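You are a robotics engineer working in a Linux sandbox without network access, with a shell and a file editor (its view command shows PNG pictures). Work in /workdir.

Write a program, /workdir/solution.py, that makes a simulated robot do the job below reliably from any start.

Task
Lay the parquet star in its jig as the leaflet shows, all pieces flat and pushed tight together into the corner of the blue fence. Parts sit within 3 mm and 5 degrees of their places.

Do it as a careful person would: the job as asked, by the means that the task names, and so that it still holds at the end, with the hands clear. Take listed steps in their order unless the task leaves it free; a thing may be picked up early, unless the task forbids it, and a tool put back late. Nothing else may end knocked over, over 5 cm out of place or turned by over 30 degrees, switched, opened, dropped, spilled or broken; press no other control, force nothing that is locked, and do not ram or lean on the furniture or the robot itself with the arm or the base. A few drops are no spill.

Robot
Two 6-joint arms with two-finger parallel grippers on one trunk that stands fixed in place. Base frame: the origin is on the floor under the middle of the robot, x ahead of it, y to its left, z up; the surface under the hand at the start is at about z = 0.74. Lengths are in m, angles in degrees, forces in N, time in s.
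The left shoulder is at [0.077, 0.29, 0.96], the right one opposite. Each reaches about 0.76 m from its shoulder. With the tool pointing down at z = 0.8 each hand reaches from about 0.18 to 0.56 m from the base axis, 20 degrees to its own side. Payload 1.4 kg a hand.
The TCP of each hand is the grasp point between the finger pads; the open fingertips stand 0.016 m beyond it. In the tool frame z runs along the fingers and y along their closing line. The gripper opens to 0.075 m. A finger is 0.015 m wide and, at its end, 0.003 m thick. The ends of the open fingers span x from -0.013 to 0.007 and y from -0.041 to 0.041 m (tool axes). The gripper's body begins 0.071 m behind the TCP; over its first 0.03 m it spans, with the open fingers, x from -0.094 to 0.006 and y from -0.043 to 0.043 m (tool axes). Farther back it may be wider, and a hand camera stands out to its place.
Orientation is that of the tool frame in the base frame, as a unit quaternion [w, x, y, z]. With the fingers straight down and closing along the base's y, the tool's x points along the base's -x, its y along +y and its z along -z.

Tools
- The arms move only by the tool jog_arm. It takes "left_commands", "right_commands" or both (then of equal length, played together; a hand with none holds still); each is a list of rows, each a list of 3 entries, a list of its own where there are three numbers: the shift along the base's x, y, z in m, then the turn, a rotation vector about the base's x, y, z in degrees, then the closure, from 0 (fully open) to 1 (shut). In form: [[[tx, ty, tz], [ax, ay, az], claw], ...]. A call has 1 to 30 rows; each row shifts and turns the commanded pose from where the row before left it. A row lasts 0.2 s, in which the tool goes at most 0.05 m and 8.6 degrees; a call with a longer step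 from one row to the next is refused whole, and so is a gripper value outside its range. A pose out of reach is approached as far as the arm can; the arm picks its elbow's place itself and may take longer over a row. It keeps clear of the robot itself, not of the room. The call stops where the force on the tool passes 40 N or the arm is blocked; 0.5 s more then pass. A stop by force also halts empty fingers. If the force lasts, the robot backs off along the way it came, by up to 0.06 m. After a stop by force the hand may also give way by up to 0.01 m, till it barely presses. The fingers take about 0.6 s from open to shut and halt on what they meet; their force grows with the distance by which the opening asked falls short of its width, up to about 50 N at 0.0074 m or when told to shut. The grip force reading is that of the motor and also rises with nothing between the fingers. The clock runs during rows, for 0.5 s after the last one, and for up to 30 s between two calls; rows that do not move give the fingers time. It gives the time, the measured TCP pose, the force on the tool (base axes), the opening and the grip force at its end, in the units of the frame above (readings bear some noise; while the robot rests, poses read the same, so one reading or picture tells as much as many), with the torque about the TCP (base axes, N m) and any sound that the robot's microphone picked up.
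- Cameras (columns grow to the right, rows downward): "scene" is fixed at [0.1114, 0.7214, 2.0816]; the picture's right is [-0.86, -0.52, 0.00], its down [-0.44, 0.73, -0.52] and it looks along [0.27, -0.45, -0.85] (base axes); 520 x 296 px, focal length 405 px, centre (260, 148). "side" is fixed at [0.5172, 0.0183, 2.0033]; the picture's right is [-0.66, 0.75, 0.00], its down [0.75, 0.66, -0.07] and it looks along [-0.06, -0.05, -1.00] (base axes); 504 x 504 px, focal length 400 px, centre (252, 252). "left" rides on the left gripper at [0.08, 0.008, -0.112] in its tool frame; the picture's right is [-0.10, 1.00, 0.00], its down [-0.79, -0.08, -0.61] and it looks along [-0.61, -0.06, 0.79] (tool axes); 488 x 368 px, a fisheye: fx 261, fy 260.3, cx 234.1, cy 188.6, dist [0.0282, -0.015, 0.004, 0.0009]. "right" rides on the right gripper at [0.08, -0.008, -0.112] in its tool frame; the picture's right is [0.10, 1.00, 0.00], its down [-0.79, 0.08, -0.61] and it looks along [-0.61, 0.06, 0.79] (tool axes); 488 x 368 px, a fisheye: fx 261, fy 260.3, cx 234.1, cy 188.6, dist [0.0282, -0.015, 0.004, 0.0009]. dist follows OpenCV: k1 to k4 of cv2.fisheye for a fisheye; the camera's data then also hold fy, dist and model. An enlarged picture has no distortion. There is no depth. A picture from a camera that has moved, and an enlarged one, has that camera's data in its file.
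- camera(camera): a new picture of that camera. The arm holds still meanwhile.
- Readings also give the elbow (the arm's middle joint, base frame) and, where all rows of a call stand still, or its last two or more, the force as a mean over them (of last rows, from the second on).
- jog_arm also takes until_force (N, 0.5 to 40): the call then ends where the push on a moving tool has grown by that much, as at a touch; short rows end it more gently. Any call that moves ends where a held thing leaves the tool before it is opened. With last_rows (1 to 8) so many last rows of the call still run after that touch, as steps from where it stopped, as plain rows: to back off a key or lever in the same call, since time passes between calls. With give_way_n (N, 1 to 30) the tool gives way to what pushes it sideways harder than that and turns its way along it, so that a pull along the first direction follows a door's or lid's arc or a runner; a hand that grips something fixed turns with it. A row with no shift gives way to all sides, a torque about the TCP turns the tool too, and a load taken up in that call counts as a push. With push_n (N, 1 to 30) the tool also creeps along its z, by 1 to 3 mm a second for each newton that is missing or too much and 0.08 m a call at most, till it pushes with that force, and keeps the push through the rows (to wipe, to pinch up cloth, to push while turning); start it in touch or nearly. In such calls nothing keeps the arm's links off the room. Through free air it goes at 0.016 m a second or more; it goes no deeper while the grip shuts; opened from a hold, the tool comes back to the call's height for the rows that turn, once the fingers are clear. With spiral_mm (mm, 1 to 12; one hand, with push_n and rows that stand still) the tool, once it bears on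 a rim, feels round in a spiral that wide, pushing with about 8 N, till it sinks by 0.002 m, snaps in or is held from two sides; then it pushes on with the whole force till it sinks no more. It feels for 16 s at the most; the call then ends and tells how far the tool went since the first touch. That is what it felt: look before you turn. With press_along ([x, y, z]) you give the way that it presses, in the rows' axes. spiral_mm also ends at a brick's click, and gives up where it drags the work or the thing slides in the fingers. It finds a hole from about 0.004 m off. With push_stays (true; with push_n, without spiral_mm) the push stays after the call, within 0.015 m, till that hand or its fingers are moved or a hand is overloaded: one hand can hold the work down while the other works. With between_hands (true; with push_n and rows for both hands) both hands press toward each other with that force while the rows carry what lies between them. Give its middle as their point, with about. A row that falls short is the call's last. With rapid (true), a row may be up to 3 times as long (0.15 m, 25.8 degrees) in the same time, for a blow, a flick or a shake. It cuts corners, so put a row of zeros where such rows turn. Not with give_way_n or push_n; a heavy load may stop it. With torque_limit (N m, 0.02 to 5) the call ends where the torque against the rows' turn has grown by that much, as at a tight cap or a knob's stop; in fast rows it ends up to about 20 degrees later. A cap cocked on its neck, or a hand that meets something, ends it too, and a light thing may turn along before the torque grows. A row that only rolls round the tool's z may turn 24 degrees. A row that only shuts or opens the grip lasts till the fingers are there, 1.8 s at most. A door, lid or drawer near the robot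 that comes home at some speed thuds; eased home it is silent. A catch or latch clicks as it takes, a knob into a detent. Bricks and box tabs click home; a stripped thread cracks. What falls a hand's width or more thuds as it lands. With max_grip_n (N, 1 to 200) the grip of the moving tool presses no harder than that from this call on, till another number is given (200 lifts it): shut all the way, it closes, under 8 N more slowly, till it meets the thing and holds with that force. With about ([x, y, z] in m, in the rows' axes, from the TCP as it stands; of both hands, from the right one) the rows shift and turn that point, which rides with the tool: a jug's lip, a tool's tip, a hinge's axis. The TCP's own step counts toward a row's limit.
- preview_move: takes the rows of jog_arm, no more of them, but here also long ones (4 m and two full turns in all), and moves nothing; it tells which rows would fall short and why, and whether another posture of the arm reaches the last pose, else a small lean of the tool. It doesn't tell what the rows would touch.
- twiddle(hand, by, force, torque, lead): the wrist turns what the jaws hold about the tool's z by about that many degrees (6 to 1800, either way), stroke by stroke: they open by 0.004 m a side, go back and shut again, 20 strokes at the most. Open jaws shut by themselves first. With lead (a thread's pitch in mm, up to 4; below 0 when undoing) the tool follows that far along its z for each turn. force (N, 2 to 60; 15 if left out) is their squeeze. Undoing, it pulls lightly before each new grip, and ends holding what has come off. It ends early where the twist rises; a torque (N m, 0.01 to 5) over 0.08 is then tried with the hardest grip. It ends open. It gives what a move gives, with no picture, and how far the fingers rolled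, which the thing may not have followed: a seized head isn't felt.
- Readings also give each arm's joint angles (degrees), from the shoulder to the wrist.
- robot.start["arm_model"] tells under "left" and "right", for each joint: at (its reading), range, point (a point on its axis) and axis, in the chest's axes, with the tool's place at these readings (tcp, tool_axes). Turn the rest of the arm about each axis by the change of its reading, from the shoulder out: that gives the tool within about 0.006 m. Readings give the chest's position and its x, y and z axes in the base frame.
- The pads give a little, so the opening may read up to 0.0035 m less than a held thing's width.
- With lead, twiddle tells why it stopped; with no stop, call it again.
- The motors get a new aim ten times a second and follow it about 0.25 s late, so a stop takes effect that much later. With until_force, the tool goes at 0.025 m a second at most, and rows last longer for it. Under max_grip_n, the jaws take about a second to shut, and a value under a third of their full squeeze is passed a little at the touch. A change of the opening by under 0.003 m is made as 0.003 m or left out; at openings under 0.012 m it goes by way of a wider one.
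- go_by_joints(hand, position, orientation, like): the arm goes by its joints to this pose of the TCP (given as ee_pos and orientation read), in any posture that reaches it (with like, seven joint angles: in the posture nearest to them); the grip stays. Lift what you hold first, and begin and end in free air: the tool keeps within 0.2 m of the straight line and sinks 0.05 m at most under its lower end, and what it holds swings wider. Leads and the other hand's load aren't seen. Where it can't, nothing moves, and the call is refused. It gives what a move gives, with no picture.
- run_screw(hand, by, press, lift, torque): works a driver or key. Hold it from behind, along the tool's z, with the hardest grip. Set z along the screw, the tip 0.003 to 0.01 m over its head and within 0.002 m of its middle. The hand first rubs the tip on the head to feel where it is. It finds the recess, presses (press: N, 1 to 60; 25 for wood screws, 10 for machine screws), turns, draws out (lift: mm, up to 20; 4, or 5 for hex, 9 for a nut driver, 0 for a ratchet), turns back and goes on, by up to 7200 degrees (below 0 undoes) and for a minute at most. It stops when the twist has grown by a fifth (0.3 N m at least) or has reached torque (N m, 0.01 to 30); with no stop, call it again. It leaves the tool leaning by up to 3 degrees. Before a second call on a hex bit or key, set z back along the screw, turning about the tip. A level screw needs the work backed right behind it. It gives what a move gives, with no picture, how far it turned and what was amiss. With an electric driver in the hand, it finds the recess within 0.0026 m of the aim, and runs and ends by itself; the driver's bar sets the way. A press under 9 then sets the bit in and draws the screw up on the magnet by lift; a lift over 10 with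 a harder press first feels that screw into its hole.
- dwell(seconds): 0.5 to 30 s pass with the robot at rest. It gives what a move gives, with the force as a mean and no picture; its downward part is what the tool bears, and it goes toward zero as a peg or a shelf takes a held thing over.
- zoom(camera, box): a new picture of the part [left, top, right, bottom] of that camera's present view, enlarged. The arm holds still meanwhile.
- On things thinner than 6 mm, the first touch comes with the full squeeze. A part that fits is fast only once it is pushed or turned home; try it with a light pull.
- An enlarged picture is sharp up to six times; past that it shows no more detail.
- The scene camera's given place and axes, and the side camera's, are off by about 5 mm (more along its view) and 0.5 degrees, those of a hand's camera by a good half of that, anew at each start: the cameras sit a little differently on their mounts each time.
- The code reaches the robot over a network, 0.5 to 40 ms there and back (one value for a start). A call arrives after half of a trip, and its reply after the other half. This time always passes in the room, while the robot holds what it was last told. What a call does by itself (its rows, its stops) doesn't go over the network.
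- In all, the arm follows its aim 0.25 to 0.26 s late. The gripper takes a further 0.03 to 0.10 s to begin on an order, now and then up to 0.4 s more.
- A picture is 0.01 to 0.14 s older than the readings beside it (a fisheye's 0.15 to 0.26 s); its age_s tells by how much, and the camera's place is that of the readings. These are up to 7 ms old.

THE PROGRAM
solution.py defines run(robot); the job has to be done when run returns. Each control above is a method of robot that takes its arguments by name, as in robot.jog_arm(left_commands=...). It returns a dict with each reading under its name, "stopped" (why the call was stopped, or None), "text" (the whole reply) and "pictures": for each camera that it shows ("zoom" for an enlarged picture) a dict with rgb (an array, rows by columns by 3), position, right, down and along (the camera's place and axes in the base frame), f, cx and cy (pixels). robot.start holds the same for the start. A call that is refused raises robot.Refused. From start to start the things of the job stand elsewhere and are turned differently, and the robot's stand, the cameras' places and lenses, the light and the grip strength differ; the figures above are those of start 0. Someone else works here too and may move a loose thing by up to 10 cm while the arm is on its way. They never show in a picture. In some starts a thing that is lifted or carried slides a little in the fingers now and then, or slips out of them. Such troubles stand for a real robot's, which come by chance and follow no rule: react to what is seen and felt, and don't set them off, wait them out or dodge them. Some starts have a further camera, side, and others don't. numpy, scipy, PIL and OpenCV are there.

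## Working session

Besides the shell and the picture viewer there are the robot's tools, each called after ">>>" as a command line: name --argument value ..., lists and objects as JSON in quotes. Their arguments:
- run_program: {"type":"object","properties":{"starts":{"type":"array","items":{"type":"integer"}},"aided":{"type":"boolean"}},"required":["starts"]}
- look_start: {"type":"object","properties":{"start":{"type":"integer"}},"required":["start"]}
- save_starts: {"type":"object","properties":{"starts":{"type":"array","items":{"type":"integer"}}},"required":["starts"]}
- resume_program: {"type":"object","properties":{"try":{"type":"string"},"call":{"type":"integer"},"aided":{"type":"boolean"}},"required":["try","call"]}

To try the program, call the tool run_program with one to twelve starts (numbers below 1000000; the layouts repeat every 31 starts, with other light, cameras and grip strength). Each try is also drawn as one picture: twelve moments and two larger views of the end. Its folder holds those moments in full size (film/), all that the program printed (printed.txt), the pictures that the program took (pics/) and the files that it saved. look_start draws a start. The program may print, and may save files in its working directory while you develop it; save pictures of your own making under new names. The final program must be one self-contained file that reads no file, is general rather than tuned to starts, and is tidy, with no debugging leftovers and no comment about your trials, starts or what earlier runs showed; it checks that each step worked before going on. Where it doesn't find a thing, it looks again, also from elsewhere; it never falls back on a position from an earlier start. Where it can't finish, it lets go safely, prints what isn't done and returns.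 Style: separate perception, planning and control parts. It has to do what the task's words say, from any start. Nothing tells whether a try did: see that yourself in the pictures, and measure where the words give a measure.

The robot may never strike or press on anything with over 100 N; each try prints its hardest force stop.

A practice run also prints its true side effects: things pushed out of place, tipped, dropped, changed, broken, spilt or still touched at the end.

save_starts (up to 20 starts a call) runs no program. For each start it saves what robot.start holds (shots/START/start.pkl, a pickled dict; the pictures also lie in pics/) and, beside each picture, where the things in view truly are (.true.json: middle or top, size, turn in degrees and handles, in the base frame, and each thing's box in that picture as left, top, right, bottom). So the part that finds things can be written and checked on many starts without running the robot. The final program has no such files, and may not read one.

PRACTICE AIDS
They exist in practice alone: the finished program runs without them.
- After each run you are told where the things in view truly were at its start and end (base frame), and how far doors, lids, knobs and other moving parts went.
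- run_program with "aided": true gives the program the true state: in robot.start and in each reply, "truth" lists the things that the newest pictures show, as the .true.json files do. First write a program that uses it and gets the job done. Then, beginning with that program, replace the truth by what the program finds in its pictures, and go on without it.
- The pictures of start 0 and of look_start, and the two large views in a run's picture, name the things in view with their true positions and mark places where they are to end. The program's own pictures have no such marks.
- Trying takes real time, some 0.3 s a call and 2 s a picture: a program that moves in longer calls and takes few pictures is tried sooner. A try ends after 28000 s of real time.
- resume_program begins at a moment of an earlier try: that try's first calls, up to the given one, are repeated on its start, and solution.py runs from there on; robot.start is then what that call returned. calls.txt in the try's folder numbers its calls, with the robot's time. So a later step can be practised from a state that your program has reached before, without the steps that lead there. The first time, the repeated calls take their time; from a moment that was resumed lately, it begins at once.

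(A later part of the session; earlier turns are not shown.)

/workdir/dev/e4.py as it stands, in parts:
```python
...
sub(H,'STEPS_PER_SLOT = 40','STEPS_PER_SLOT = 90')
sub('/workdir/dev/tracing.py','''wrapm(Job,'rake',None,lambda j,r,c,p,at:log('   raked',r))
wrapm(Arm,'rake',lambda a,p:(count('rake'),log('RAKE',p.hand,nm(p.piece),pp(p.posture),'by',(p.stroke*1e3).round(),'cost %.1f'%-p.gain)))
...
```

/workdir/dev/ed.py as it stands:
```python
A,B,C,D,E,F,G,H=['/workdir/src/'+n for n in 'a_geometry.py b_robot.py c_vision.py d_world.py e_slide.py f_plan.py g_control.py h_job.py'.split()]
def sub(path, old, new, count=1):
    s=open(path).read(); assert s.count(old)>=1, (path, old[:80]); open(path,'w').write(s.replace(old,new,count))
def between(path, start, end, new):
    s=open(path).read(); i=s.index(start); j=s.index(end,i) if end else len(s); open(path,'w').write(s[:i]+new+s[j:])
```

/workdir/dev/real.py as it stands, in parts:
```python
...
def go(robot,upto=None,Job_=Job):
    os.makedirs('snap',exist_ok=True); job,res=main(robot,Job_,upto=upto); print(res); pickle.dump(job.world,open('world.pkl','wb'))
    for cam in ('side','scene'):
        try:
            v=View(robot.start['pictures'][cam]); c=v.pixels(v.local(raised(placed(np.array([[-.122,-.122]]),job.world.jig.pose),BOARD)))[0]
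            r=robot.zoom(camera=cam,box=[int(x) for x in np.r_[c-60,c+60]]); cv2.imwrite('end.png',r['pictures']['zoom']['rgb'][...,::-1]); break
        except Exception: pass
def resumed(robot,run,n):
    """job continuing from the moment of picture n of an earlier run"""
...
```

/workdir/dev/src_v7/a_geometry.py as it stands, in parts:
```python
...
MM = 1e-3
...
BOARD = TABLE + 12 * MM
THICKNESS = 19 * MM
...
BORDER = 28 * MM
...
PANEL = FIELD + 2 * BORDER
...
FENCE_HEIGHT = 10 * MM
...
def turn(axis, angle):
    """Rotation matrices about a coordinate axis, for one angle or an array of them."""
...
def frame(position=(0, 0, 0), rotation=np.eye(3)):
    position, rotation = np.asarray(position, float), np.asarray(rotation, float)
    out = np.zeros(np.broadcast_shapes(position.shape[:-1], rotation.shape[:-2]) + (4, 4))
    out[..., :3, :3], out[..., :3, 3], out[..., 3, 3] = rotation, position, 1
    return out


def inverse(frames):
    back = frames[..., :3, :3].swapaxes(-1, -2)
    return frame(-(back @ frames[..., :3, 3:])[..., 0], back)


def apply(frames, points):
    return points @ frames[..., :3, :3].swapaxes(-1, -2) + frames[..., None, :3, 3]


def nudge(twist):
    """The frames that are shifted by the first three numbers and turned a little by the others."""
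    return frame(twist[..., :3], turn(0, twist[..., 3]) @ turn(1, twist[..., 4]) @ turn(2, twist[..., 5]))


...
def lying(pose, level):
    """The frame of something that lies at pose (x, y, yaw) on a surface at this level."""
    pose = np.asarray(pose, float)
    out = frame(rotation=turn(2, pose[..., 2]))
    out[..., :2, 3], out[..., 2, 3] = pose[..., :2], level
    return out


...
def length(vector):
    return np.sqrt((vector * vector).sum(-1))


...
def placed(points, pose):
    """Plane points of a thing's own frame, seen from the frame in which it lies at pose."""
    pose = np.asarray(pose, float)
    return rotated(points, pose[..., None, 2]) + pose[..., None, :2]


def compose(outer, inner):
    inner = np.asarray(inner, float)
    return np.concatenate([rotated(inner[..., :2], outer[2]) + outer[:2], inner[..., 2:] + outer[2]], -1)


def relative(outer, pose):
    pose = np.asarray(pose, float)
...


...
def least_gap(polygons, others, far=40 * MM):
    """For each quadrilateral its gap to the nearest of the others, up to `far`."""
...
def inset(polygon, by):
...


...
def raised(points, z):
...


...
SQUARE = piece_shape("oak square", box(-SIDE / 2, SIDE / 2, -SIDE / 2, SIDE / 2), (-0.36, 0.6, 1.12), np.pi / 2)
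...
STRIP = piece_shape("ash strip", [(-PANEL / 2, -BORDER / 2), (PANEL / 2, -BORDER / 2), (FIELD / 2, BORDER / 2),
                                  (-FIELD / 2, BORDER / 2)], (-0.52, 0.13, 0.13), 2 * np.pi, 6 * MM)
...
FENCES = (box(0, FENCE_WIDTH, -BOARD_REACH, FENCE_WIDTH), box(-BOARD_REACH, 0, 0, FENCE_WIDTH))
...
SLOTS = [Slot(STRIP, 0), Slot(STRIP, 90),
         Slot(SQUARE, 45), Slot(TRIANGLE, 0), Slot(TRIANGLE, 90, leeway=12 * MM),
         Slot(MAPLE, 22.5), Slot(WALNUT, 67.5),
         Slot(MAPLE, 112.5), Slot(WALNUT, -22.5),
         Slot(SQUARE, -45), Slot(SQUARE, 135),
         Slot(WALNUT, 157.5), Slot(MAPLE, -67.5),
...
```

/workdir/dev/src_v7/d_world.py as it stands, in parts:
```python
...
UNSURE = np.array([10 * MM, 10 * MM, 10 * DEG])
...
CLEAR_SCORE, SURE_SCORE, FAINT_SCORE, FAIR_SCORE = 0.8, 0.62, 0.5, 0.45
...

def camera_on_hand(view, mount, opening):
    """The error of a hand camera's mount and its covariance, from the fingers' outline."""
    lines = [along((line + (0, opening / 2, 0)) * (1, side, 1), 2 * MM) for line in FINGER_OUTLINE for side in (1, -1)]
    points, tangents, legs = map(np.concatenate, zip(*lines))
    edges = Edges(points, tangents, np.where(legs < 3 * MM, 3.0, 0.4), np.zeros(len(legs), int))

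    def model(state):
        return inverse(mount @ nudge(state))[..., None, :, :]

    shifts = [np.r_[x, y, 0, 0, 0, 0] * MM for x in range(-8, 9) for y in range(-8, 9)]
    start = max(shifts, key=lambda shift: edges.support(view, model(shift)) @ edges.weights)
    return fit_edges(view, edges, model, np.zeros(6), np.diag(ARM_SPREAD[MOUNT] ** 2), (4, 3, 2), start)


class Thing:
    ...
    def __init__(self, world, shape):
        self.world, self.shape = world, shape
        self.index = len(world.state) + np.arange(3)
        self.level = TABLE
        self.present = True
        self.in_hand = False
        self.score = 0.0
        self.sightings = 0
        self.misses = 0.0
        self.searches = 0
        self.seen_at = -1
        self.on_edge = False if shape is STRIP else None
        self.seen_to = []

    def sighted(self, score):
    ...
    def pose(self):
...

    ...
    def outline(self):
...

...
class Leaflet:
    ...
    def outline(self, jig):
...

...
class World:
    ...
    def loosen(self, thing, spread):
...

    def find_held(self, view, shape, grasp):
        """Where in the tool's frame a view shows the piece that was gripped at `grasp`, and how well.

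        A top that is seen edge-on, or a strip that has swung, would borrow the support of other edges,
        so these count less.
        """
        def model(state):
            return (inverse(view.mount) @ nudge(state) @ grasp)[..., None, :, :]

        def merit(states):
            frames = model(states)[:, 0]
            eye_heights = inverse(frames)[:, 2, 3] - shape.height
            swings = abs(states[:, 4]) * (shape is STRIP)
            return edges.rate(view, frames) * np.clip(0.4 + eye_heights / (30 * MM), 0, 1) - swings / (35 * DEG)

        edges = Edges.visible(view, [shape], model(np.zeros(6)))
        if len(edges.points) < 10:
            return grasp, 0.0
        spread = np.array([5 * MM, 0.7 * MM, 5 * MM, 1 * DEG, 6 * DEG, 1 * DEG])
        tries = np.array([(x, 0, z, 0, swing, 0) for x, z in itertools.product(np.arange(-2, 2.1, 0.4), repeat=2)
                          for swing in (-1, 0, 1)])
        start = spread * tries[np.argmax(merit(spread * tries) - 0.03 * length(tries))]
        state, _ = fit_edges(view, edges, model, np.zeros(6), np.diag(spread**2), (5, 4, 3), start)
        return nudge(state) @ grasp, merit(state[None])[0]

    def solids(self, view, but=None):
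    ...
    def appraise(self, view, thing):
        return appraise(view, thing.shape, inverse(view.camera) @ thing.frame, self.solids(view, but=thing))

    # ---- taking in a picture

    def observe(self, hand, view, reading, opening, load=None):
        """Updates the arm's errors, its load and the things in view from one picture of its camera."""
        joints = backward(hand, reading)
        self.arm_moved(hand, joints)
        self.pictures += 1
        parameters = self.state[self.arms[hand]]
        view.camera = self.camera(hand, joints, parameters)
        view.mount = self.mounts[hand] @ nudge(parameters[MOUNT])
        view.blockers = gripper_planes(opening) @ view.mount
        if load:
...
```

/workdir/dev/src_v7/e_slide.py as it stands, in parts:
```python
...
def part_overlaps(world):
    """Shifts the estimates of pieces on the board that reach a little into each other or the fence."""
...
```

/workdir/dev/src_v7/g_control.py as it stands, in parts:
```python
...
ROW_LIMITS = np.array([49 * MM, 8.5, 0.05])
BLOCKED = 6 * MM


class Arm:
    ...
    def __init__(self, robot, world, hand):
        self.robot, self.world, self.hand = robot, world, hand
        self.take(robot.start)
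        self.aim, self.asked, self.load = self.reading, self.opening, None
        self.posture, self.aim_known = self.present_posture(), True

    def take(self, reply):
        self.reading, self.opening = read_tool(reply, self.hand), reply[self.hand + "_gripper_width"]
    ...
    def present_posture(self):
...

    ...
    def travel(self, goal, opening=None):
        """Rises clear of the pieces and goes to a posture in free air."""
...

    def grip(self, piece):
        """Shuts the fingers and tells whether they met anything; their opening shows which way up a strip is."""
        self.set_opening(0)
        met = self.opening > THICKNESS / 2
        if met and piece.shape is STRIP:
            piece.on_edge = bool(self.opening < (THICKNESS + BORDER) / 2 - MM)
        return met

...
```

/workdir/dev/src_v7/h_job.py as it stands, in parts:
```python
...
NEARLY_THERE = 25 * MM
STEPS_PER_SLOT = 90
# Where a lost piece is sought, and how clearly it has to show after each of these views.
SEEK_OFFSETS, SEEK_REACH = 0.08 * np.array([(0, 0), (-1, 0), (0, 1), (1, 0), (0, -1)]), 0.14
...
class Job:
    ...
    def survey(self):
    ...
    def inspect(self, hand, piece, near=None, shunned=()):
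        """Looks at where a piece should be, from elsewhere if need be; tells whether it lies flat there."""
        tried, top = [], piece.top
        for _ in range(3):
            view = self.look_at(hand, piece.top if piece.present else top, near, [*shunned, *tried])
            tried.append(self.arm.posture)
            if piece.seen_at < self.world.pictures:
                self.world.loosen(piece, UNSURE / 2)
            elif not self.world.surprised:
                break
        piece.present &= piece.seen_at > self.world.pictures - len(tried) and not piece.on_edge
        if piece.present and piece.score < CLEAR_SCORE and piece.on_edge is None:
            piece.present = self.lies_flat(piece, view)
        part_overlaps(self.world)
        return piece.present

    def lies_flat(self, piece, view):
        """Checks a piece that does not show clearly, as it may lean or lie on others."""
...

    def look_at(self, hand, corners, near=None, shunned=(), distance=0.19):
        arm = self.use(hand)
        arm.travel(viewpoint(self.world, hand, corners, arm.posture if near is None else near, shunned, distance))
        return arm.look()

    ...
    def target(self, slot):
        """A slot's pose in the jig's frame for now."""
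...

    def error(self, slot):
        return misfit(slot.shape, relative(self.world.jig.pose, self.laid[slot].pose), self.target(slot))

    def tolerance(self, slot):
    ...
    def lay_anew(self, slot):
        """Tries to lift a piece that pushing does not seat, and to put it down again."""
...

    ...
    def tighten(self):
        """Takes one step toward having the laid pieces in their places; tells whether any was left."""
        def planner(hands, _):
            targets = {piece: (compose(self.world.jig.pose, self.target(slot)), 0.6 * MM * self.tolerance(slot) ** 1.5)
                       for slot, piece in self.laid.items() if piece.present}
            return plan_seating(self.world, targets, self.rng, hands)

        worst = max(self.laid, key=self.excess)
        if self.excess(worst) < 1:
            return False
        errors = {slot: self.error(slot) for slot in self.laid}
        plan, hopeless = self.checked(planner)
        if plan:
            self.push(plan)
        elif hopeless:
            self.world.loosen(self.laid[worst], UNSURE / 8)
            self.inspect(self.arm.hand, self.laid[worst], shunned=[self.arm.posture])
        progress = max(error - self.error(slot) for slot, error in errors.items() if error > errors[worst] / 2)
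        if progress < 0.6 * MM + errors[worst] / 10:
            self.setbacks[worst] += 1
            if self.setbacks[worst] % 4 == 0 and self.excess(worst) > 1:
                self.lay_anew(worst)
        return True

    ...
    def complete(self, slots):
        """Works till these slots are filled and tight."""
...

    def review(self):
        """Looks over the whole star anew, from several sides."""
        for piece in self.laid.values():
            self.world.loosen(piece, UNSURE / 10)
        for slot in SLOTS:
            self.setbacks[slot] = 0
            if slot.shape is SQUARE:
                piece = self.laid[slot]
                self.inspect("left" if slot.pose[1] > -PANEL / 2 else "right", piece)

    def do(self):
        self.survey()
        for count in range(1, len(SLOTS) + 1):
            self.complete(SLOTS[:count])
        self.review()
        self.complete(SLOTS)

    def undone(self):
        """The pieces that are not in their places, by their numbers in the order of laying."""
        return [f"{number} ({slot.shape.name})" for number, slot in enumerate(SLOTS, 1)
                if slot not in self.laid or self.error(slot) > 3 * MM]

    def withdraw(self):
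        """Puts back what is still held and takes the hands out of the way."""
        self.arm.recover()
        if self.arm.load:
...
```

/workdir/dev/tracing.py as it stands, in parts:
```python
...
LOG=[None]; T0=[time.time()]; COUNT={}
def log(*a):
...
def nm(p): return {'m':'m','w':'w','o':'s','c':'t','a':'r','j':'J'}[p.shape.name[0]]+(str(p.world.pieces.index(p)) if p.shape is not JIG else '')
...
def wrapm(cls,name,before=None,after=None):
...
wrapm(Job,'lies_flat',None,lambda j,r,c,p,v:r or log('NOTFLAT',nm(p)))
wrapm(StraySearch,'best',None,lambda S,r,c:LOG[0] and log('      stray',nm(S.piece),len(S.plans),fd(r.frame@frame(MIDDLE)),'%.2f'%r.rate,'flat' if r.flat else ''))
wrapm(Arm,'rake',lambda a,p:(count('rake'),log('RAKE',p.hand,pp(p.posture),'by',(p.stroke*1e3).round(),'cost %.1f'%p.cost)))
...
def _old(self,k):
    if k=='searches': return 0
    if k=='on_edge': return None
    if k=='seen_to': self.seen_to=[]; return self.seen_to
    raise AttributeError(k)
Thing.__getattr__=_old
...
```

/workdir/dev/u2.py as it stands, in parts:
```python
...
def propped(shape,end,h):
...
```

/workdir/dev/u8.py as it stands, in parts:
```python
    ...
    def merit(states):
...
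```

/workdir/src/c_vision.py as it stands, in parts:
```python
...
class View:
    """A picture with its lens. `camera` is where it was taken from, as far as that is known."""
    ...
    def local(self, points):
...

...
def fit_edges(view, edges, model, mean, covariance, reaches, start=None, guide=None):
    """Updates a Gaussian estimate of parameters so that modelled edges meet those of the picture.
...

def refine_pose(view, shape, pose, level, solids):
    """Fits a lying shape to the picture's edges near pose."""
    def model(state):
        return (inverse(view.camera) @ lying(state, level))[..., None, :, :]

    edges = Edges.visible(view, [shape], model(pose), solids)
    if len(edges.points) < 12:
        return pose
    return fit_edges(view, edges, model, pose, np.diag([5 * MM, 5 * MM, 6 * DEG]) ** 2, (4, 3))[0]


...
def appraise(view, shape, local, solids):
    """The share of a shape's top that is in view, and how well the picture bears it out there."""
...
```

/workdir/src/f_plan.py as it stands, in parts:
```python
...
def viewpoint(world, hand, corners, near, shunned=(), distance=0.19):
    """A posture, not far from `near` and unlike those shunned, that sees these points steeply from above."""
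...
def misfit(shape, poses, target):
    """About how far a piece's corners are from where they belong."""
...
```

```bash
cd /workdir; cat solution.py; ls runs/056*/pics | tail; cat runs/056*/printed.txt | tail -20; for f in $(ls runs/056*/pics/*zoom.json | tail -3); do cat $f; echo; done; cat dev/u4.py; cat dev/audit.py; cat dev/build.py
```

```text
import sys; sys.path[:0]=['/workdir/dev','/workdir/src']
import real
from real import *
def run(robot):
    os.makedirs('snap',exist_ok=True); LOG[0]=open('log.txt','w')
    st=os.getcwd().split('_')[-1]; run='055_'+st; n={'start172':158,'start175':150}[st]
    job=resumed(robot,run,n)(robot); W=job.world
    top=raised(placed(box(-.25,.012,-.25,.012),W.jig.pose),BOARD+THICKNESS)
    k=0
    for hand in HANDS:
        arm=job.use(hand); c=top.mean(0); az=bearing(c[:2]-shoulder(hand)[:2])
        for back,h,tilt in ((0.0,.22,20),(.06,.2,30)):
            arm.travel(posture(np.r_[c[:2]-back*direction(az),c[2]+h],az,tilt*DEG),MAX_OPENING)
            v=arm.look(); px=v.pixels(v.local(top)); b=[int(x) for x in np.r_[np.maximum(px.min(0),0),np.minimum(px.max(0),v.size)]]
            r=robot.zoom(camera=hand,box=b); pic=r['pictures']['zoom']
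            print(hand,b,{k:v for k,v in pic.items() if k!='rgb'},pic['rgb'].shape,(inverse(v.reported)@View(pic).reported).round(3).tolist())
            k+=1; pickle.dump((W,hand,dict(pic,rgb=cv2.imencode('.png',pic['rgb'])[1]),arm.reading,arm.opening,None),open('snap/%03d.pkl'%(100+k),'wb'))
774_zoom.json
774_zoom.png
780_right.json
780_right.png
781_zoom.json
781_zoom.png
784_right.json
784_right.png
785_zoom.json
785_zoom.png
left [78, 0, 361, 122] {'position': array([0.38, 0.12, 1.09]), 'right': array([0.6 , 0.8 , 0.02]), 'down': array([ 0.43, -0.34,  0.83]), 'along': array([ 0.67, -0.49, -0.55]), 'f': 327.2, 'cx': 276.0, 'cy': 453.8, 'age_s': 0.204} (488, 488, 3) [[1.0, 0.0, 0.0, 0.0], [-0.0, 1.0, 0.0, 0.0], [-0.0, -0.0, 1.0, 0.0], [0.0, 0.0, 0.0, 1.0]]
left [80, 0, 360, 127] {'position': array([0.32, 0.16, 1.04]), 'right': array([0.59, 0.8 , 0.03]), 'down': array([ 0.32, -0.27,  0.91]), 'along': array([ 0.74, -0.53, -0.41]), 'f': 331.9, 'cx': 275.1, 'cy': 452.7, 'age_s': 0.218} (488, 488, 3) [[1.0, -0.0, 0.0, 0.0], [-0.0, 1.0, 0.0, 0.0], [0.0, 0.0, 1.0, 0.0], [0.0, 0.0, 0.0, 1.0]]
right [94, 0, 373, 151] {'position': array([ 0.36, -0.06,  1.06]), 'right': array([-0.7 ,  0.71,  0.02]), 'down': array([0.39, 0.37, 0.84]), 'along': array([ 0.6 ,  0.6 , -0.54]), 'f': 335.1, 'cx': 245.2, 'cy': 433.7, 'age_s': 0.21} (488, 488, 3) [[1.0, -0.0, 0.0, -0.0], [0.0, 1.0, -0.0, -0.0], [-0.0, 0.0, 1.0, 0.0], [0.0, 0.0, 0.0, 1.0]]
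right [92, 0, 375, 126] {'position': array([ 0.33, -0.08,  1.04]), 'right': array([-0.69,  0.72,  0.  ]), 'down': array([0.28, 0.27, 0.92]), 'along': array([ 0.67,  0.64, -0.38]), 'f': 329.0, 'cx': 245.1, 'cy': 447.3, 'age_s': 0.219} (488, 488, 3) [[1.0, -0.0, -0.0, 0.0], [0.0, 1.0, 0.0, 0.0], [0.0, -0.0, 1.0, 0.0], [0.0, 0.0, 0.0, 1.0]]
{"position": [0.3177, 0.1603, 1.0421], "right": [0.5933, 0.8044, 0.0308], "down": [0.3159, -0.2678, 0.9102], "along": [0.7404, -0.5303, -0.413], "f": 331.9, "cx": 275.1, "cy": 452.7, "age_s": 0.218}
{"position": [0.3587, -0.0584, 1.0572], "right": [-0.699, 0.7149, 0.0157], "down": [0.3936, 0.3664, 0.8431], "along": [0.5969, 0.5956, -0.5375], "f": 335.1, "cx": 245.2, "cy": 433.7, "age_s": 0.21}
{"position": [0.3345, -0.0761, 1.0359], "right": [-0.6934, 0.7206, 0.0006], "down": [0.2764, 0.2652, 0.9238], "along": [0.6654, 0.6407, -0.3831], "f": 329.0, "cx": 245.1, "cy": 447.3, "age_s": 0.219}
# inner edges of C and D from the rectified end zoom against the program's last estimate
from audit import *
import re
def edge(im,c0,c1):
    # the inner edge of the strip in rows: first strong fall in brightness or change of hue, going inward from the strip
    r0=int((HI+224)*S); band=im[r0-int(14*S):r0,c0:c1].astype(float)[::-1]
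    ok=band.max(2).min(0)>0; ok|=band[-1].max(1)*band[0].max(1)>0
    if ok.sum()<15: return np.nan
    p=np.log(np.median(band[:,ok],1)+12); ref=np.median(p[:6],0); d=np.linalg.norm(p-ref,axis=1)
    first=np.argmax(d>.3); top=d[first:first+4].max(); k=np.argmax(d>top/2); x=k-1+(top/2-d[k-1])/(d[k]-d[k-1])
    return HI-(r0-x-.5)/S+(28+FIELD*1e3)*(1-PLAY/BORDER)+.2
def measure(d):
    im,cc=rectify(d); out=[]
    for a in (im,im.transpose(1,0,2)):
        out.append([edge(a,int((HI+u)*S),int((HI+u+40)*S)) for u in (35,169)])
    return np.array(out)
if __name__=='__main__':
  E=[]
  for d in sys.argv[1:]:
    try:
        L=open(d+'/log.txt').read(); assert ' DONE' in L
        c,dd=[np.array(eval(re.findall(' %s(\\([^)]*\\))'%k,L)[-1])) for k in 'CD']; m=measure(d)
    except Exception as e: continue
    est=np.array([dd[0]-np.array([67,-67])*dd[2]*DEG,c[1]+np.array([67,-67])*c[2]*DEG]); E.append(est-m)
    print(d[-12:],'D,C true',m.ravel(),'est',est.ravel()) if np.nanmax(abs(est-m))>1.0 or np.nanmin(m)<-1.9 else None
  E=np.array(E); print(len(E),np.nanpercentile(E,[5,25,50,75,95],axis=0).reshape(5,4))
# rectify an end zoom to the plane of the tops and measure the outer pieces
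import sys,glob,json,os; sys.path[:0]=['/workdir/dev','/workdir/src']
from h_job import *
S=3.0  # px per mm
LO,HI=-275,25
N=int((HI-LO)*S)
def topix(p): return np.stack([(HI-p[...,1]*1e3)*S,(HI-p[...,0]*1e3)*S],-1)-.5   # col=-y,row=-x
def synth():
    im=np.zeros((N,N,3),np.float32); m=np.zeros((N,N),np.uint8); masks=[]
    for k,s in enumerate(SLOTS):
        o=placed(inset(s.shape.outline,-PLAY),s.pose); P=np.int32(topix(o)*16)
        cv2.fillConvexPoly(im,P,[float(c) for c in s.shape.colour],cv2.LINE_8,4)
    return im
SY=cv2.GaussianBlur(synth(),(0,0),1.5)
def rectify(d):
    f=sorted(glob.glob(d+'/pics/*_zoom.json'))[-1]; j=json.load(open(f)); rgb=cv2.imread(f[:-4]+'png')[...,::-1]; j['rgb']=rgb
    v=View(j)
    ray=v.camera[:3,:3]@np.r_[(v.size/2-v.centre)/v.focal,1]; c=v.camera[:3,3]+ray*(BOARD-v.camera[2,3])/ray[2]
    best=None
    q=np.array([(-.25,-.25),(0,-.25),(0,0),(-.25,0)])
    g=lambda a:np.float32(a[...,0]+.5*a[...,1]+.5*a[...,2])
    inner=np.zeros((N,N),np.uint8); cv2.fillConvexPoly(inner,np.int32(topix(box(-.208,-.015,-.208,-.015))),1)
    for yaw in (-6,-3,0,3,6):
        w=rotated(q+.122,yaw*DEG)+c[:2]
        H=cv2.getPerspectiveTransform(np.float32(topix(q)),np.float32(v.pixels(v.local(raised(w,BOARD+THICKNESS)))))
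        r=cv2.warpPerspective(g(v.colours),H,(N,N),flags=cv2.WARP_INVERSE_MAP|cv2.INTER_LINEAR)
        a,b=np.int32(topix(np.array([-.03,-.03]))),np.int32(topix(np.array([-.21,-.21])))
        res=cv2.matchTemplate(r,g(SY)[a[1]:b[1],a[0]:b[0]],cv2.TM_CCOEFF_NORMED); _,mx,_,loc=cv2.minMaxLoc(res)
        if best is None or mx>best[0]: best=mx,H@np.array([[1,0,loc[0]-a[0]],[0,1,loc[1]-a[1]],[0,0,1]])
    H=best[1]
    a,b=np.int32(topix(np.array([-.018,-.018]))),np.int32(topix(np.array([-.208,-.208]))); T=np.array([[1,0,a[0]],[0,1,a[1]],[0,0,1.]])
    for _ in range(2):
        r=cv2.warpPerspective(v.colours,H,(N,N),flags=cv2.WARP_INVERSE_MAP|cv2.INTER_LINEAR)
        tpl=np.zeros((N,N),np.float32)
        for s in SLOTS:
            m=np.zeros((N,N),np.uint8); cv2.fillConvexPoly(m,np.int32(topix(placed(inset(s.shape.outline,4*MM) if s.shape is not TRIANGLE else s.shape.outline*.6,s.pose))),1)
            cv2.fillConvexPoly(tpl,np.int32(topix(placed(inset(s.shape.outline,-PLAY),s.pose))*16),float(np.median(g(r)[m>0])),cv2.LINE_8,4)
        tpl=cv2.GaussianBlur(tpl,(0,0),2)
        cc,W=cv2.findTransformECC(tpl[a[1]:b[1],a[0]:b[0]].copy(),g(r),np.float32(T[:2]),cv2.MOTION_AFFINE,(3,60,1e-6),None,3)
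        H=H@np.vstack([W,(0,0,1)])@np.linalg.inv(T)
    return cv2.warpPerspective(np.ascontiguousarray(rgb),H,(N,N),flags=cv2.WARP_INVERSE_MAP|cv2.INTER_CUBIC),cc
def marked(im):
    im=np.clip(im.astype(np.float32)*110/np.median(im[100:700,100:700])*.8,0,255).astype(np.uint8)
    for s in SLOTS[-2:]+SLOTS[:2]:
        for p in topix(along(closed(placed(inset(s.shape.outline,-PLAY),s.pose)),20*MM)[0]): cv2.circle(im,tuple(np.int32(p*16)),20,(0,255,255),-1,cv2.LINE_AA,4)
    return im
if __name__=='__main__':
    rows=[]
    for d in sys.argv[1:]:
        try: im,cc=rectify(d)
        except Exception as e: print(d,'fail',e); continue
        im=marked(im); cv2.imwrite(d+'/rect.png',im[...,::-1]); print(d,'%.3f'%cc)
        r0,r1=int((HI+205)*S),int((HI+255)*S)
        row=np.hstack([im[r0:r1,40:-40],im.transpose(1,0,2)[r0:r1,40:-40]]).copy()
        cv2.putText(row,d.split('/')[-1],(300,140),0,.6,(255,255,0),2); rows.append(row)
    cv2.imwrite('/tmp/a.png',np.vstack(rows)[...,::-1])
import glob,re
parts=[re.sub(r'^from \w+ import \*\n\n','',open(p).read()) for p in sorted(glob.glob('/workdir/src/[a-h]_*.py'))]
open('/workdir/solution.py','w').write('\n\n'.join(parts))
```

```bash
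cd /workdir/dev; cat > p1.py <<'EOF'
from ed import *
sub(D,'''        tries = np.array([(x, 0, z, 0, swing, 0) for x, z in itertools.product(np.arange(-2, 2.1, 0.4), repeat=2)
                          for swing in (-1, 0, 1)])
        start = spread * tries[np.argmax(merit(spread * tries) - 0.03 * length(tries))]
        state, _ = fit_edges(view, edges, model, np.zeros(6), np.diag(spread**2), (5, 4, 3), start)
        return nudge(state) @ grasp, merit(state[None])[0]
''','''        steps = np.arange(-2, 2.1, 0.4)
        rows = np.array([[(x, 0, z, 0, swing, 0) for z in steps for swing in (-1, 0, 1)] for x in steps])
        starts = [spread * row[np.argmax(merit(spread * row) - 0.03 * length(row))] for row in rows]
        fits = np.array([fit_edges(view, edges, model, np.zeros(6), np.diag(spread**2), (5, 4, 3), start)[0]
                         for start in starts])
        merits = merit(fits)
        best = np.argmax(merits - 0.06 * length(fits / spread))
        return nudge(fits[best]) @ grasp, merits[best]
''')
sub(D,'''        return appraise(view, thing.shape, inverse(view.camera) @ thing.frame, self.solids(view, but=thing))
''','''        return appraise(view, thing.shape, inverse(view.camera) @ thing.frame, self.solids(view, but=thing))

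    def seems_propped(self, view, strip):
        """Whether a view shows a strip clearly better with a tip on top of the fence than lying flat."""
        solids = self.solids(view, but=strip)
        poses = compose(strip.pose, np.outer((-6 * MM, 0, 6 * MM), (1, 0, 0)))

        def score(tilt):
            fits = lying([refine_pose(view, STRIP, pose, BOARD, solids, tilt) for pose in poses], BOARD) @ tilt
            return max(appraise(view, STRIP, inverse(view.camera) @ fit, solids)[1] for fit in fits)

        return max(map(score, PROPPED)) > max(score(np.eye(4)) + 0.1, 0.75)
''')
sub(D,'''def camera_on_hand(''','''def propped(end):
    """A strip's frame, in that of a flat one, when its tip at this end (0 or 1) lies on the fence."""
    corners = STRIP.outline[[end, 1 - end, 2 + end]]
    along_it, across_it, height = np.linalg.solve(np.c_[corners, np.ones(3)], [FENCE_HEIGHT, 0, 0])
    return frame((0, 0, height), turn(1, -along_it) @ turn(0, across_it))


def camera_on_hand(''')
sub(D,'''max(map(score, PROPPED))''','''max(score(propped(0)), score(propped(1)))''')
sub(D,'''        self.on_edge = False if shape is STRIP else None
''','''        self.on_edge = False if shape is STRIP else None
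        self.propped = False
''')
sub(C,'''def refine_pose(view, shape, pose, level, solids):
    """Fits a lying shape to the picture's edges near pose."""
    def model(state):
        return (inverse(view.camera) @ lying(state, level))[..., None, :, :]
''','''def refine_pose(view, shape, pose, level, solids, tilt=np.eye(4)):
    """Fits a lying shape to the picture's edges near pose."""
    def model(state):
        return (inverse(view.camera) @ lying(state, level) @ tilt)[..., None, :, :]
''')
sub(G,'''        self.posture, self.aim_known = self.present_posture(), True
''','''        self.posture, self.aim_known = self.present_posture(), True
        self.lens = View(robot.start["pictures"][hand])
''')
sub(G,'''    def grip(self, piece):''','''    def look_closely(self, points):
        """Like look, but with the part of the picture that holds these points enlarged."""
        pixels = self.lens.pixels(apply(inverse(self.tool @ self.world.mounts[self.hand]), points))
        low = np.clip(pixels.min(0) - 10, 0, self.lens.size - SMALLEST_ZOOM)
        high = np.clip(pixels.max(0) + 10, low + SMALLEST_ZOOM, self.lens.size)
        view = View(self.robot.zoom(camera=self.hand, box=np.r_[low, high].astype(int).tolist())["pictures"]["zoom"])
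        self.world.observe(self.hand, view, self.reading, self.opening)

    def grip(self, piece):''')
sub(G,'''BLOCKED = 6 * MM
''','''BLOCKED = 6 * MM
SMALLEST_ZOOM = 100
''')
sub(H,'''        if piece.present and piece.score < CLEAR_SCORE and piece.on_edge is None:
            piece.present = self.lies_flat(piece, view)
        part_overlaps(self.world)
''','''        unclear = piece.present and piece.score < CLEAR_SCORE
        if unclear and piece.on_edge is None:
            piece.present = self.lies_flat(piece, view)
        piece.propped = unclear and piece.present and self.lies_on_fence(piece, view)
        part_overlaps(self.world)
''')
sub(H,'''    def look_at(self''','''    def lies_on_fence(self, piece, view):
        """Whether this view and one from elsewhere show a strip with a tip on top of the fence."""
        fences = [placed(fence, self.world.jig.pose) for fence in FENCES]
        if piece.shape is not STRIP or piece.level != BOARD or least_gap(piece.outline, fences) > 6 * MM:
            return False
        return self.world.seems_propped(view, piece) and self.world.seems_propped(
            self.look_at(self.arm.hand, piece.top, shunned=[self.arm.posture]), piece)

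    def look_at(self''')
sub(H,'''        return misfit(slot.shape, relative(self.world.jig.pose, self.laid[slot].pose), self.target(slot))
''','''        piece = self.laid[slot]
        offset = misfit(slot.shape, relative(self.world.jig.pose, piece.pose), self.target(slot))
        return offset + FENCE_HEIGHT * piece.propped
''')
sub(H,'''        errors = {slot: self.error(slot) for slot in self.laid}
''','''        if self.laid[worst].propped:
            self.lay_anew(worst)
            return True
        errors = {slot: self.error(slot) for slot in self.laid}
''')
between(H,'    def review(self):','    def undone(self):','''    def review(self):
        """Looks over the whole star anew: at the strips that came last, and closely at each corner."""
        for piece in self.laid.values():
            self.world.loosen(piece, UNSURE / 10)
        for slot in SLOTS[-2:] + [slot for slot in SLOTS if slot.shape is SQUARE]:
            hand, piece = "left" if slot.pose[1] > -0.6 * PANEL else "right", self.laid[slot]
            if self.inspect(hand, piece) and slot.shape is SQUARE:
                corner = raised(inset(piece.outline, -BORDER), BOARD + THICKNESS)
                self.arm.travel(viewpoint(self.world, hand, corner, self.arm.posture, distance=0.22))
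                self.arm.look_closely(corner)
        part_overlaps(self.world)

    def do(self):
        """Lays the pieces in their order, then reviews the star till nothing needs putting right."""
        self.survey()
        for count in range(1, len(SLOTS) + 1):
            self.complete(SLOTS[:count])
        for reviews in range(MOST_REVIEWS):
            self.review()
            self.setbacks, self.handled = Counter(dict.fromkeys(SLOTS, reviews)), None
            self.complete(SLOTS)
            if self.handled is None:
                return

''')
sub(H,'''STEPS_PER_SLOT = 90
''','''STEPS_PER_SLOT, MOST_REVIEWS = 90, 5
''')
sub('/workdir/dev/tracing.py',"    if k=='on_edge': return None\n","    if k=='on_edge': return None\n    if k=='propped': return False\n")
sub('/workdir/dev/tracing.py',"wrapm(StraySearch,","wrapm(World,'seems_propped',None,lambda W,r,c,v,p:LOG[0] and log('      PROPPED' if r else '      unpropped',nm(p),'%.2f'%p.score))\nwrapm(StraySearch,")
EOF
python p1.py; cd ..; awk 'length>120' src/*.py; grep -n "pic 14[5-9]\|pic 15\|CARRY\|carried" runs/055_start172/log.txt | tail -22; grep -n "camera" runs/055_start172/calls.txt | sed -n '144,160p'
```

```text
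386: 798 CARRY right t14 (620,-462,30) (619,-455,748 h30 t35 r0) open 57 -> (-136,-352,99) STAGE cost 7.5
393: 812    carried True off [1.11 1.68] 0.3
394: 812 CARRY right t14 (466,-175,100) (459,-175,746 h-80 t12 r0) open 57 -> (-231,-121,-90) final cost 2.5
402: 827    carried True off [-3.05  3.36] -0.5
424: 909 CARRY left r3 (739,329,6) (725,328,749 h6 t45 r0) open 46 -> (-130,-243,0) final cost 4.0
431: 925    carried True off [3.53 0.05] -0.1
445: 992       pic 145 r tip [-1.81  0.76 -0.41] seen 3 0.83  
449:1003       pic 146 r tip [-0.68  0.63 -0.44] seen 5 0.80  r13 moved 6
451:1003 CARRY right r13 (612,-226,74) (618,-204,746 h-106 t-15 r0) open 46 -> (-247,-130,-90) final cost 4.4
455:1016       pic 147 r tip [1.89 0.09 0.07] seen 14 0.93  held 0.64 [ 0.07  0.73 -0.77] -0.3
457:1020       pic 148 r tip [-4.73  1.69 -0.12] seen 13 0.87  r13 moved 7
458:1020    carried True off [3.38 8.36] -1.1
459:1035       pic 149 l tip [1.22 0.81 0.46] seen 12 0.88  
463:1050       pic 150 l tip [-0.46 -0.24  0.38] seen 14 0.85  r13 moved 8
468:1061       pic 151 l tip [-0.6  -0.95 -0.61] seen 18 0.84 J0.64 r13 moved 6
470:1072       pic 152 r tip [ 0.86 -0.24  0.55] seen 14 0.83  r13 moved 5
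471:1083       pic 153 l tip [-0.02  1.09  0.03] seen 14 0.88 J0.76 
472:1090       pic 154 r tip [ 0.99 -1.05 -0.39] seen 18 0.91 J0.81 
473:1097       pic 155 l tip [0.1  0.2  0.29] seen 20 0.85 J0.74 r13 moved 7
474:1103       pic 156 r tip [-1.38 -0.15  0.61] seen 18 0.85  
477:1116       pic 157 l tip [ 0.42  0.18 -0.1 ] seen 18 0.85 J0.63 r13 moved 7
478:1129       pic 158 l tip [-1.95 -1.31 -0.36] seen 15 0.86  
626:626 1750.5 s camera
631:631 1770.3 s camera
637:637 1787.9 s camera
645:645 1816.8 s camera
649:649 1825.4 s camera
654:654 1846.1 s camera
660:660 1860.5 s camera
666:666 1878.5 s camera
671:671 1898.1 s camera
676:676 1917.9 s camera
681:681 1935.5 s camera
685:685 1951.8 s camera
689:689 1968.1 s camera
694:694 1988.0 s camera
696:696 1994.9 s camera
```

```bash
cd /workdir; cat > solution.py <<'EOF'
import sys; sys.path[:0]=['/workdir/dev','/workdir/src']
import real,os
def run(robot):
    st=os.getcwd().split('_')[-1]; n={'start172':148,'start175':150}[st]
    real.go(robot,Job_=real.resumed(robot,'055_'+st,n))
EOF
```

```text
(no output)
```

>>> resume_program --try "055_start172" --call 649

```text
start 172: the program crashed; ended at 1825 s after 0 calls; force stops 0; side effects: none; picture: runs/057_start172/film.png
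truly, at the start (base frame, m): maple diamond middle [0.278, 0.115, 0.749], turned -72.0 degrees; walnut diamond middle [0.483, -0.143, 0.749], turned 63.0 degrees; maple diamond middle [0.309, 0.313, 0.749], turned -173.0 degrees; walnut diamond middle [0.381, -0.183, 0.749], turned -92.0 degrees; maple diamond middle [0.298, -0.185, 0.749], turned 114.0 degrees; walnut diamond middle [0.314, 0.534, 0.749], turned 57.0 degrees; maple diamond middle [0.35, -0.289, 0.749], turned 171.0 degrees; walnut diamond middle [0.389, 0.389, 0.749], turned -16.0 degrees; oak square middle [0.429, 0.245, 0.749], turned -91.0 degrees; cherry triangle middle [0.429, 0.463, 0.749], turned -179.0 degrees; ash border strip middle [0.565, 0.355, 0.749], turned -90.0 degrees; oak square middle [0.285, -0.052, 0.749], turned -127.0 degrees; cherry triangle middle [0.603, -0.461, 0.749], turned 29.0 degrees; ash border strip middle [0.565, -0.255, 0.749], turned -90.0 degrees; oak square middle [0.503, 0.346, 0.749], turned -104.0 degrees; cherry triangle middle [0.49, 0.545, 0.749], turned -91.0 degrees
truly, at the end (base frame, m): maple diamond middle [0.425, 0.032, 0.761], turned -158.0 degrees; walnut diamond middle [0.425, 0.071, 0.761], turned -22.0 degrees; maple diamond middle [0.452, 0.098, 0.761], turned 113.0 degrees; walnut diamond middle [0.452, 0.005, 0.761], turned -113.0 degrees; maple diamond middle [0.518, 0.071, 0.761], turned -158.0 degrees; walnut diamond middle [0.491, 0.098, 0.761], turned -112.0 degrees; maple diamond middle [0.491, 0.005, 0.761], turned -68.0 degrees; walnut diamond middle [0.518, 0.032, 0.761], turned -23.0 degrees; oak square middle [0.405, -0.014, 0.761], turned 179.0 degrees; cherry triangle middle [0.471, 0.125, 0.761], turned -180.0 degrees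; ash border strip middle [0.578, 0.051, 0.761], turned 90.0 degrees; oak square middle [0.405, 0.117, 0.761], turned 180.0 degrees; cherry triangle middle [0.396, 0.051, 0.761], turned -91.0 degrees; ash border strip middle [0.471, 0.158, 0.761], turned 180.0 degrees; oak square middle [0.537, 0.117, 0.761], turned -90.0 degrees; cherry triangle middle [0.545, 0.051, 0.761], turned 90.0 degrees
Traceback (most recent call last):
  File "solution.py", line 5, in run
    real.go(robot,Job_=real.resumed(robot,'055_'+st,n))
    ~~~~~~~^^^^^^^^^^^^^^^^^^^^^^^^^^^^^^^^^^^^^^^^^^^^
  File "/workdir/dev/real.py", line 35, in go
    os.makedirs('snap',exist_ok=True); job,res=main(robot,Job_,upto=upto); print(res); pickle.dump(job.world,open('world.pkl','wb'))
                                               ~~~~^^^^^^^^^^^^^^^^^^^^^^
  File "/workdir/dev/tracing.py", line 60, in main
    LOG[0]=open(logfile,'w'); T0[0]=time.time(); COUNT.clear(); job=Job_(robot); c0=time.process_time(); res='DONE'
                                                                    ~~~~^^^^^^^
  File "/workdir/dev/real.py", line 46, in __init__
    s.world=W; s.arms={h:Arm(robot,W,h) for h in HANDS}; s.arm=s.arms[hand]; s.rng=np.random.default_rng(0); s.setbacks=Counter(); s.handled=None; s.laid={}
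                         ~~~^^^^^^^^^^^
  File "/workdir/src/g_control.py", line 23, in __init__
    self.lens = View(robot.start["pictures"][hand])
                     ~~~~~~~~~~~~~~~~~~~~~~~^^^^^^
KeyError: 'left'
```

```bash
cd /workdir/dev; cat > p2.py <<'EOF'
from ed import *
sub(G,'''        self.lens = View(robot.start["pictures"][hand])
''','')
between(G,'    def look_closely(','    def grip(self, piece):','''    def enlarge(self, view, points):
        """Looks again at the part of the present view that holds these points."""
        pixels = view.pixels(view.local(points))
        low = np.clip(pixels.min(0) - 10, 0, view.size - SMALLEST_ZOOM)
        high = np.clip(pixels.max(0) + 10, low + SMALLEST_ZOOM, view.size)
        reply = self.robot.zoom(camera=self.hand, box=np.r_[low, high].astype(int).tolist())
        self.world.observe(self.hand, View(reply["pictures"]["zoom"]), self.reading, self.opening)

''')
between(H,'    def review(self):','    def do(self):','''    def review(self):
        """Looks over the whole star anew: at the two strips that came last, and closely at each corner."""
        for piece in self.laid.values():
            self.world.loosen(piece, UNSURE / 10)
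        for slot in SLOTS[-2:] + [slot for slot in SLOTS if slot.shape is SQUARE]:
            hand, piece = "left" if slot.pose[1] > -0.6 * PANEL else "right", self.laid[slot]
            if slot.shape is STRIP:
                self.inspect(hand, piece)
            else:
                corner = raised(inset(piece.outline, -BORDER), BOARD + THICKNESS)
                self.arm.enlarge(self.look_at(hand, corner, distance=0.22), corner)
        part_overlaps(self.world)

''')
EOF
python p2.py; cd ..; awk 'length>120' src/*.py
```

```text
(no output)
```

>>> resume_program --try "055_start172" --call 649

```text
start 172: the program ran to its end; ended at 2156 s after 110 calls; force stops 0; side effects: none; picture: runs/058_start172/film.png
truly, at the start (base frame, m): maple diamond middle [0.278, 0.115, 0.749], turned -72.0 degrees; walnut diamond middle [0.483, -0.143, 0.749], turned 63.0 degrees; maple diamond middle [0.309, 0.313, 0.749], turned -173.0 degrees; walnut diamond middle [0.381, -0.183, 0.749], turned -92.0 degrees; maple diamond middle [0.298, -0.185, 0.749], turned 114.0 degrees; walnut diamond middle [0.314, 0.534, 0.749], turned 57.0 degrees; maple diamond middle [0.35, -0.289, 0.749], turned 171.0 degrees; walnut diamond middle [0.389, 0.389, 0.749], turned -16.0 degrees; oak square middle [0.429, 0.245, 0.749], turned -91.0 degrees; cherry triangle middle [0.429, 0.463, 0.749], turned -179.0 degrees; ash border strip middle [0.565, 0.355, 0.749], turned -90.0 degrees; oak square middle [0.285, -0.052, 0.749], turned -127.0 degrees; cherry triangle middle [0.603, -0.461, 0.749], turned 29.0 degrees; ash border strip middle [0.565, -0.255, 0.749], turned -90.0 degrees; oak square middle [0.503, 0.346, 0.749], turned -104.0 degrees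; cherry triangle middle [0.49, 0.545, 0.749], turned -91.0 degrees
truly, at the end (base frame, m): maple diamond middle [0.425, 0.032, 0.761], turned -158.0 degrees; walnut diamond middle [0.425, 0.071, 0.761], turned -22.0 degrees; maple diamond middle [0.452, 0.098, 0.761], turned 113.0 degrees; walnut diamond middle [0.452, 0.005, 0.761], turned -113.0 degrees; maple diamond middle [0.518, 0.071, 0.761], turned -158.0 degrees; walnut diamond middle [0.491, 0.098, 0.761], turned -112.0 degrees; maple diamond middle [0.491, 0.005, 0.761], turned -68.0 degrees; walnut diamond middle [0.518, 0.032, 0.761], turned -23.0 degrees; oak square middle [0.405, -0.014, 0.761], turned 179.0 degrees; cherry triangle middle [0.471, 0.125, 0.761], turned -180.0 degrees; ash border strip middle [0.578, 0.051, 0.761], turned 90.0 degrees; oak square middle [0.405, 0.117, 0.761], turned -180.0 degrees; cherry triangle middle [0.396, 0.051, 0.761], turned -91.0 degrees; ash border strip middle [0.471, 0.158, 0.761], turned 180.0 degrees; oak square middle [0.537, 0.117, 0.761], turned -90.0 degrees; cherry triangle middle [0.545, 0.051, 0.761], turned 90.0 degrees
DONE {'push': 4} cpu 28 max err 1.6
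```

```bash
cd /workdir; grep -v "=====" runs/058_start172/log.txt; cd dev; python audit.py ../runs/058_start172
```

```text
  10       pic 1 l tip [1.34 0.88 0.41] seen 11 0.85  r13 moved 4
  10       PROPPED r13 0.49
  12       pic 2 l tip [-0.79  0.53 -0.14] seen 15 0.85 J0.59 r13 moved 6
  12       PROPPED r13 0.62
  14 PUSH left r13 (354,53,-90) (331,94,758 h-95 t-8 r0) open 0 by [28. 19.] gain 14.2 expect (369,53,-89)
  17     lower True [-0.78  1.37  1.83] F [0.  0.4 1.9]
  18     stroke lag [-8.9  -4.83  1.23] F [-6.7 -1.3  4.5]
  22       pic 3 l tip [-0.77 -1.46 -0.47] seen 18 0.85 J0.63 r13 moved 4
  22       PROPPED r13 0.73
  24       pic 4 l tip [ 0.39  1.26 -0.14] seen 18 0.83  
  24       unpropped r13 0.63
  24    pushed (368,53,-89) miss [-0.9  -0.16] -0.1 | D(-1.4,-0.4,0.0)
  30       pic 5 r tip [-0.09  0.77 -1.03] seen 16 0.90  r13 moved 5
  36       pic 6 l tip [ 0.52 -0.24  0.34] seen 15 0.86  
  36       unpropped r13 0.68
  39       pic 7 l tip [-1.08 -2.17 -0.07] seen 15 0.88 J0.73 
  39       pic 8 l tip [ 0.38 -0.2  -0.08] seen 10 0.92 J0.71 
  46       pic 9 r tip [-2.31  0.78  0.11] seen 18 0.90 J0.83 
  47       pic 10 l tip [-0.75  0.72  0.06] seen 0 0.00  
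  54       pic 11 l tip [ 0.87  0.78 -0.01] seen 20 0.83 J0.75 
  54       pic 12 r tip [-0.   -0.56  0.15] seen 0 0.00  
  60       pic 13 r tip [-1.1   0.27 -0.77] seen 20 0.84 J0.65 
  61       pic 14 l tip [-0.11 -0.57  0.05] seen 0 0.00  
  61 REVIEW A(0.1,-3.8,0.0) C(-0.6,-2.4,-1.2) D(-1.7,-0.5,-0.3)
  66       pic 15 r tip [ 1.21  0.51 -0.05] seen 17 0.88  r13 moved 5
  68 PUSH right r13 (364,53,-88) (336,84,758 h71 t4 r0) open 0 by [15. 21.] gain 4.3 expect (369,53,-89)
  70     lower True [-0.3  -0.16  0.53] F [-1.9 -3.3  1.2]
  73     stroke lag [-11.63 -16.08   2.33] F [-6.3 -8.8  2.5]
  78       pic 16 r tip [-3.79  1.32  0.44] seen 14 0.88  
  78       PROPPED r13 0.70
  80       pic 17 r tip [ 0.92 -0.79 -0.27] seen 18 0.81 J0.60 
  80       unpropped r13 0.82
  80    pushed (368,53,-90) miss [-0.78 -0.17] -0.3 | A(0.1,-2.1,0.0) C(-1.5,-1.2,-0.1) D(-1.5,-0.5,-0.3)
  90       pic 18 l tip [0.46 0.21 0.26] seen 10 0.91  
  92 PUSH left r3 (477,-54,0) (340,-75,758 h-6 t4 r0) open 0 by [15. 13.] gain 1.0 expect (478,-54,0)
  94     lower True [-0.42  1.38  1.5 ] F [-1.6  3.4  1.6]
  96     stroke lag [-5.6  -4.92  2.25] F [-0.7 -5.4  0.6]
  99       pic 19 l tip [-1.26 -2.05 -0.21] seen 10 0.91  
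  99    pushed (478,-54,0) miss [0.1  0.13] -0.4 | A(0.0,-1.3,0.0) C(-0.2,-1.2,-0.6) D(-1.5,-0.4,-0.1)
 110       pic 20 r tip [ 3.4  -1.44  0.26] seen 15 0.90  
 111 PUSH right r13 (366,53,-89) (341,90,760 h81 t21 r0) open 0 by [16.  3.] gain 2.2 expect (369,53,-90)
 114     lower True [ 1.1  -1.23  0.66] F [-2.7 -3.1  1.4]
 115     stroke lag [-7.02 -2.56  0.66] F [-5.9 -4.1  4.1]
 119       pic 21 r tip [-4.9   1.78  0.36] seen 14 0.87  r13 moved 4
 119       PROPPED r13 0.72
 121       pic 22 r tip [ 0.77 -0.65 -0.31] seen 17 0.86 J0.61 
 121       unpropped r13 0.80
 121    pushed (369,53,-89) miss [-0.54  0.12] 0.2 | A(0.1,-1.0,0.0) C(-0.8,-1.0,-0.1) D(-1.2,-0.4,-0.1)
 124       pic 23 r tip [ 1.67 -0.64  0.21] seen 18 0.88  r13 moved 5
 131       pic 24 l tip [1.13 0.79 0.54] seen 15 0.84  
 131       PROPPED r13 0.68
 134       pic 25 l tip [-0.43  0.3  -0.59] seen 16 0.85 J0.72 r13 moved 5
 134       unpropped r13 0.74
 136       pic 26 l tip [-0.43 -2.25  0.73] seen 15 0.88 J0.78 
 137       pic 27 l tip [ 0.45  0.01 -0.24] seen 10 0.89 J0.71 
 145       pic 28 r tip [-0.98 -1.08  0.01] seen 18 0.90 J0.84 
 146       pic 29 l tip [-0.71  0.92 -0.03] seen 0 0.00  
 152       pic 30 l tip [ 0.57  0.57 -0.1 ] seen 20 0.85 J0.75 r13 moved 5
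 153       pic 31 r tip [ 0.33 -0.55  0.01] seen 0 0.00  
 158       pic 32 r tip [-1.18  0.02 -0.23] seen 19 0.84 J0.70 LOST r13 0.68
 159       pic 33 l tip [-0.15 -0.29  0.14] seen 0 0.00  
 159 REVIEW A(0.1,-1.7,-0.0) C(-1.8,-0.2,-0.7) D(-0.3,9.1,0.0)
 161       pic 34 r tip [-0.3  -0.01  0.46] seen 17 0.85 J0.82 r13 moved 9
 161       unpropped r13 0.73
 161 DONE {'push': 4} cpu 28
 161 A(0.1,-1.6,0.0) B(-0.4,0.1,0.0) S1(0.2,0.1,-0.0) T1(0.1,0.0,-0.2) T2(0.4,0.2,-0.1) D1(0.3,0.1,-0.2) D2(0.2,0.2,-0.0) D4(0.3,0.2,-0.2) D3(0.4,-0.1,-0.5) S2(0.1,-1.0,-0.3) S3(0.4,0.1,-0.2) D6(0.6,0.1,-0.2) D5(0.2,0.2,-0.6) D8(0.3,0.1,-0.7) D7(0.3,0.2,-0.6) S4(0.0,0.4,-0.7) T3(0.1,0.3,-0.6) T4(0.1,0.5,-0.0) C(-1.0,-1.1,-0.2) D(-1.3,-0.5,-0.2)
../runs/058_start172 0.855/workdir/dev/audit.py:43: RuntimeWarning: divide by zero encountered in divide
  im=np.clip(im.astype(np.float32)*110/np.median(im[100:700,100:700])*.8,0,255).astype(np.uint8)
/workdir/dev/audit.py:43: RuntimeWarning: invalid value encountered in divide
  im=np.clip(im.astype(np.float32)*110/np.median(im[100:700,100:700])*.8,0,255).astype(np.uint8)
/workdir/dev/audit.py:43: RuntimeWarning: invalid value encountered in cast
  im=np.clip(im.astype(np.float32)*110/np.median(im[100:700,100:700])*.8,0,255).astype(np.uint8)
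```

View /workdir/runs/058_start172/end.png

```text
The path /workdir/runs/058_start172/end.png does not exist. Please provide a valid path.
```

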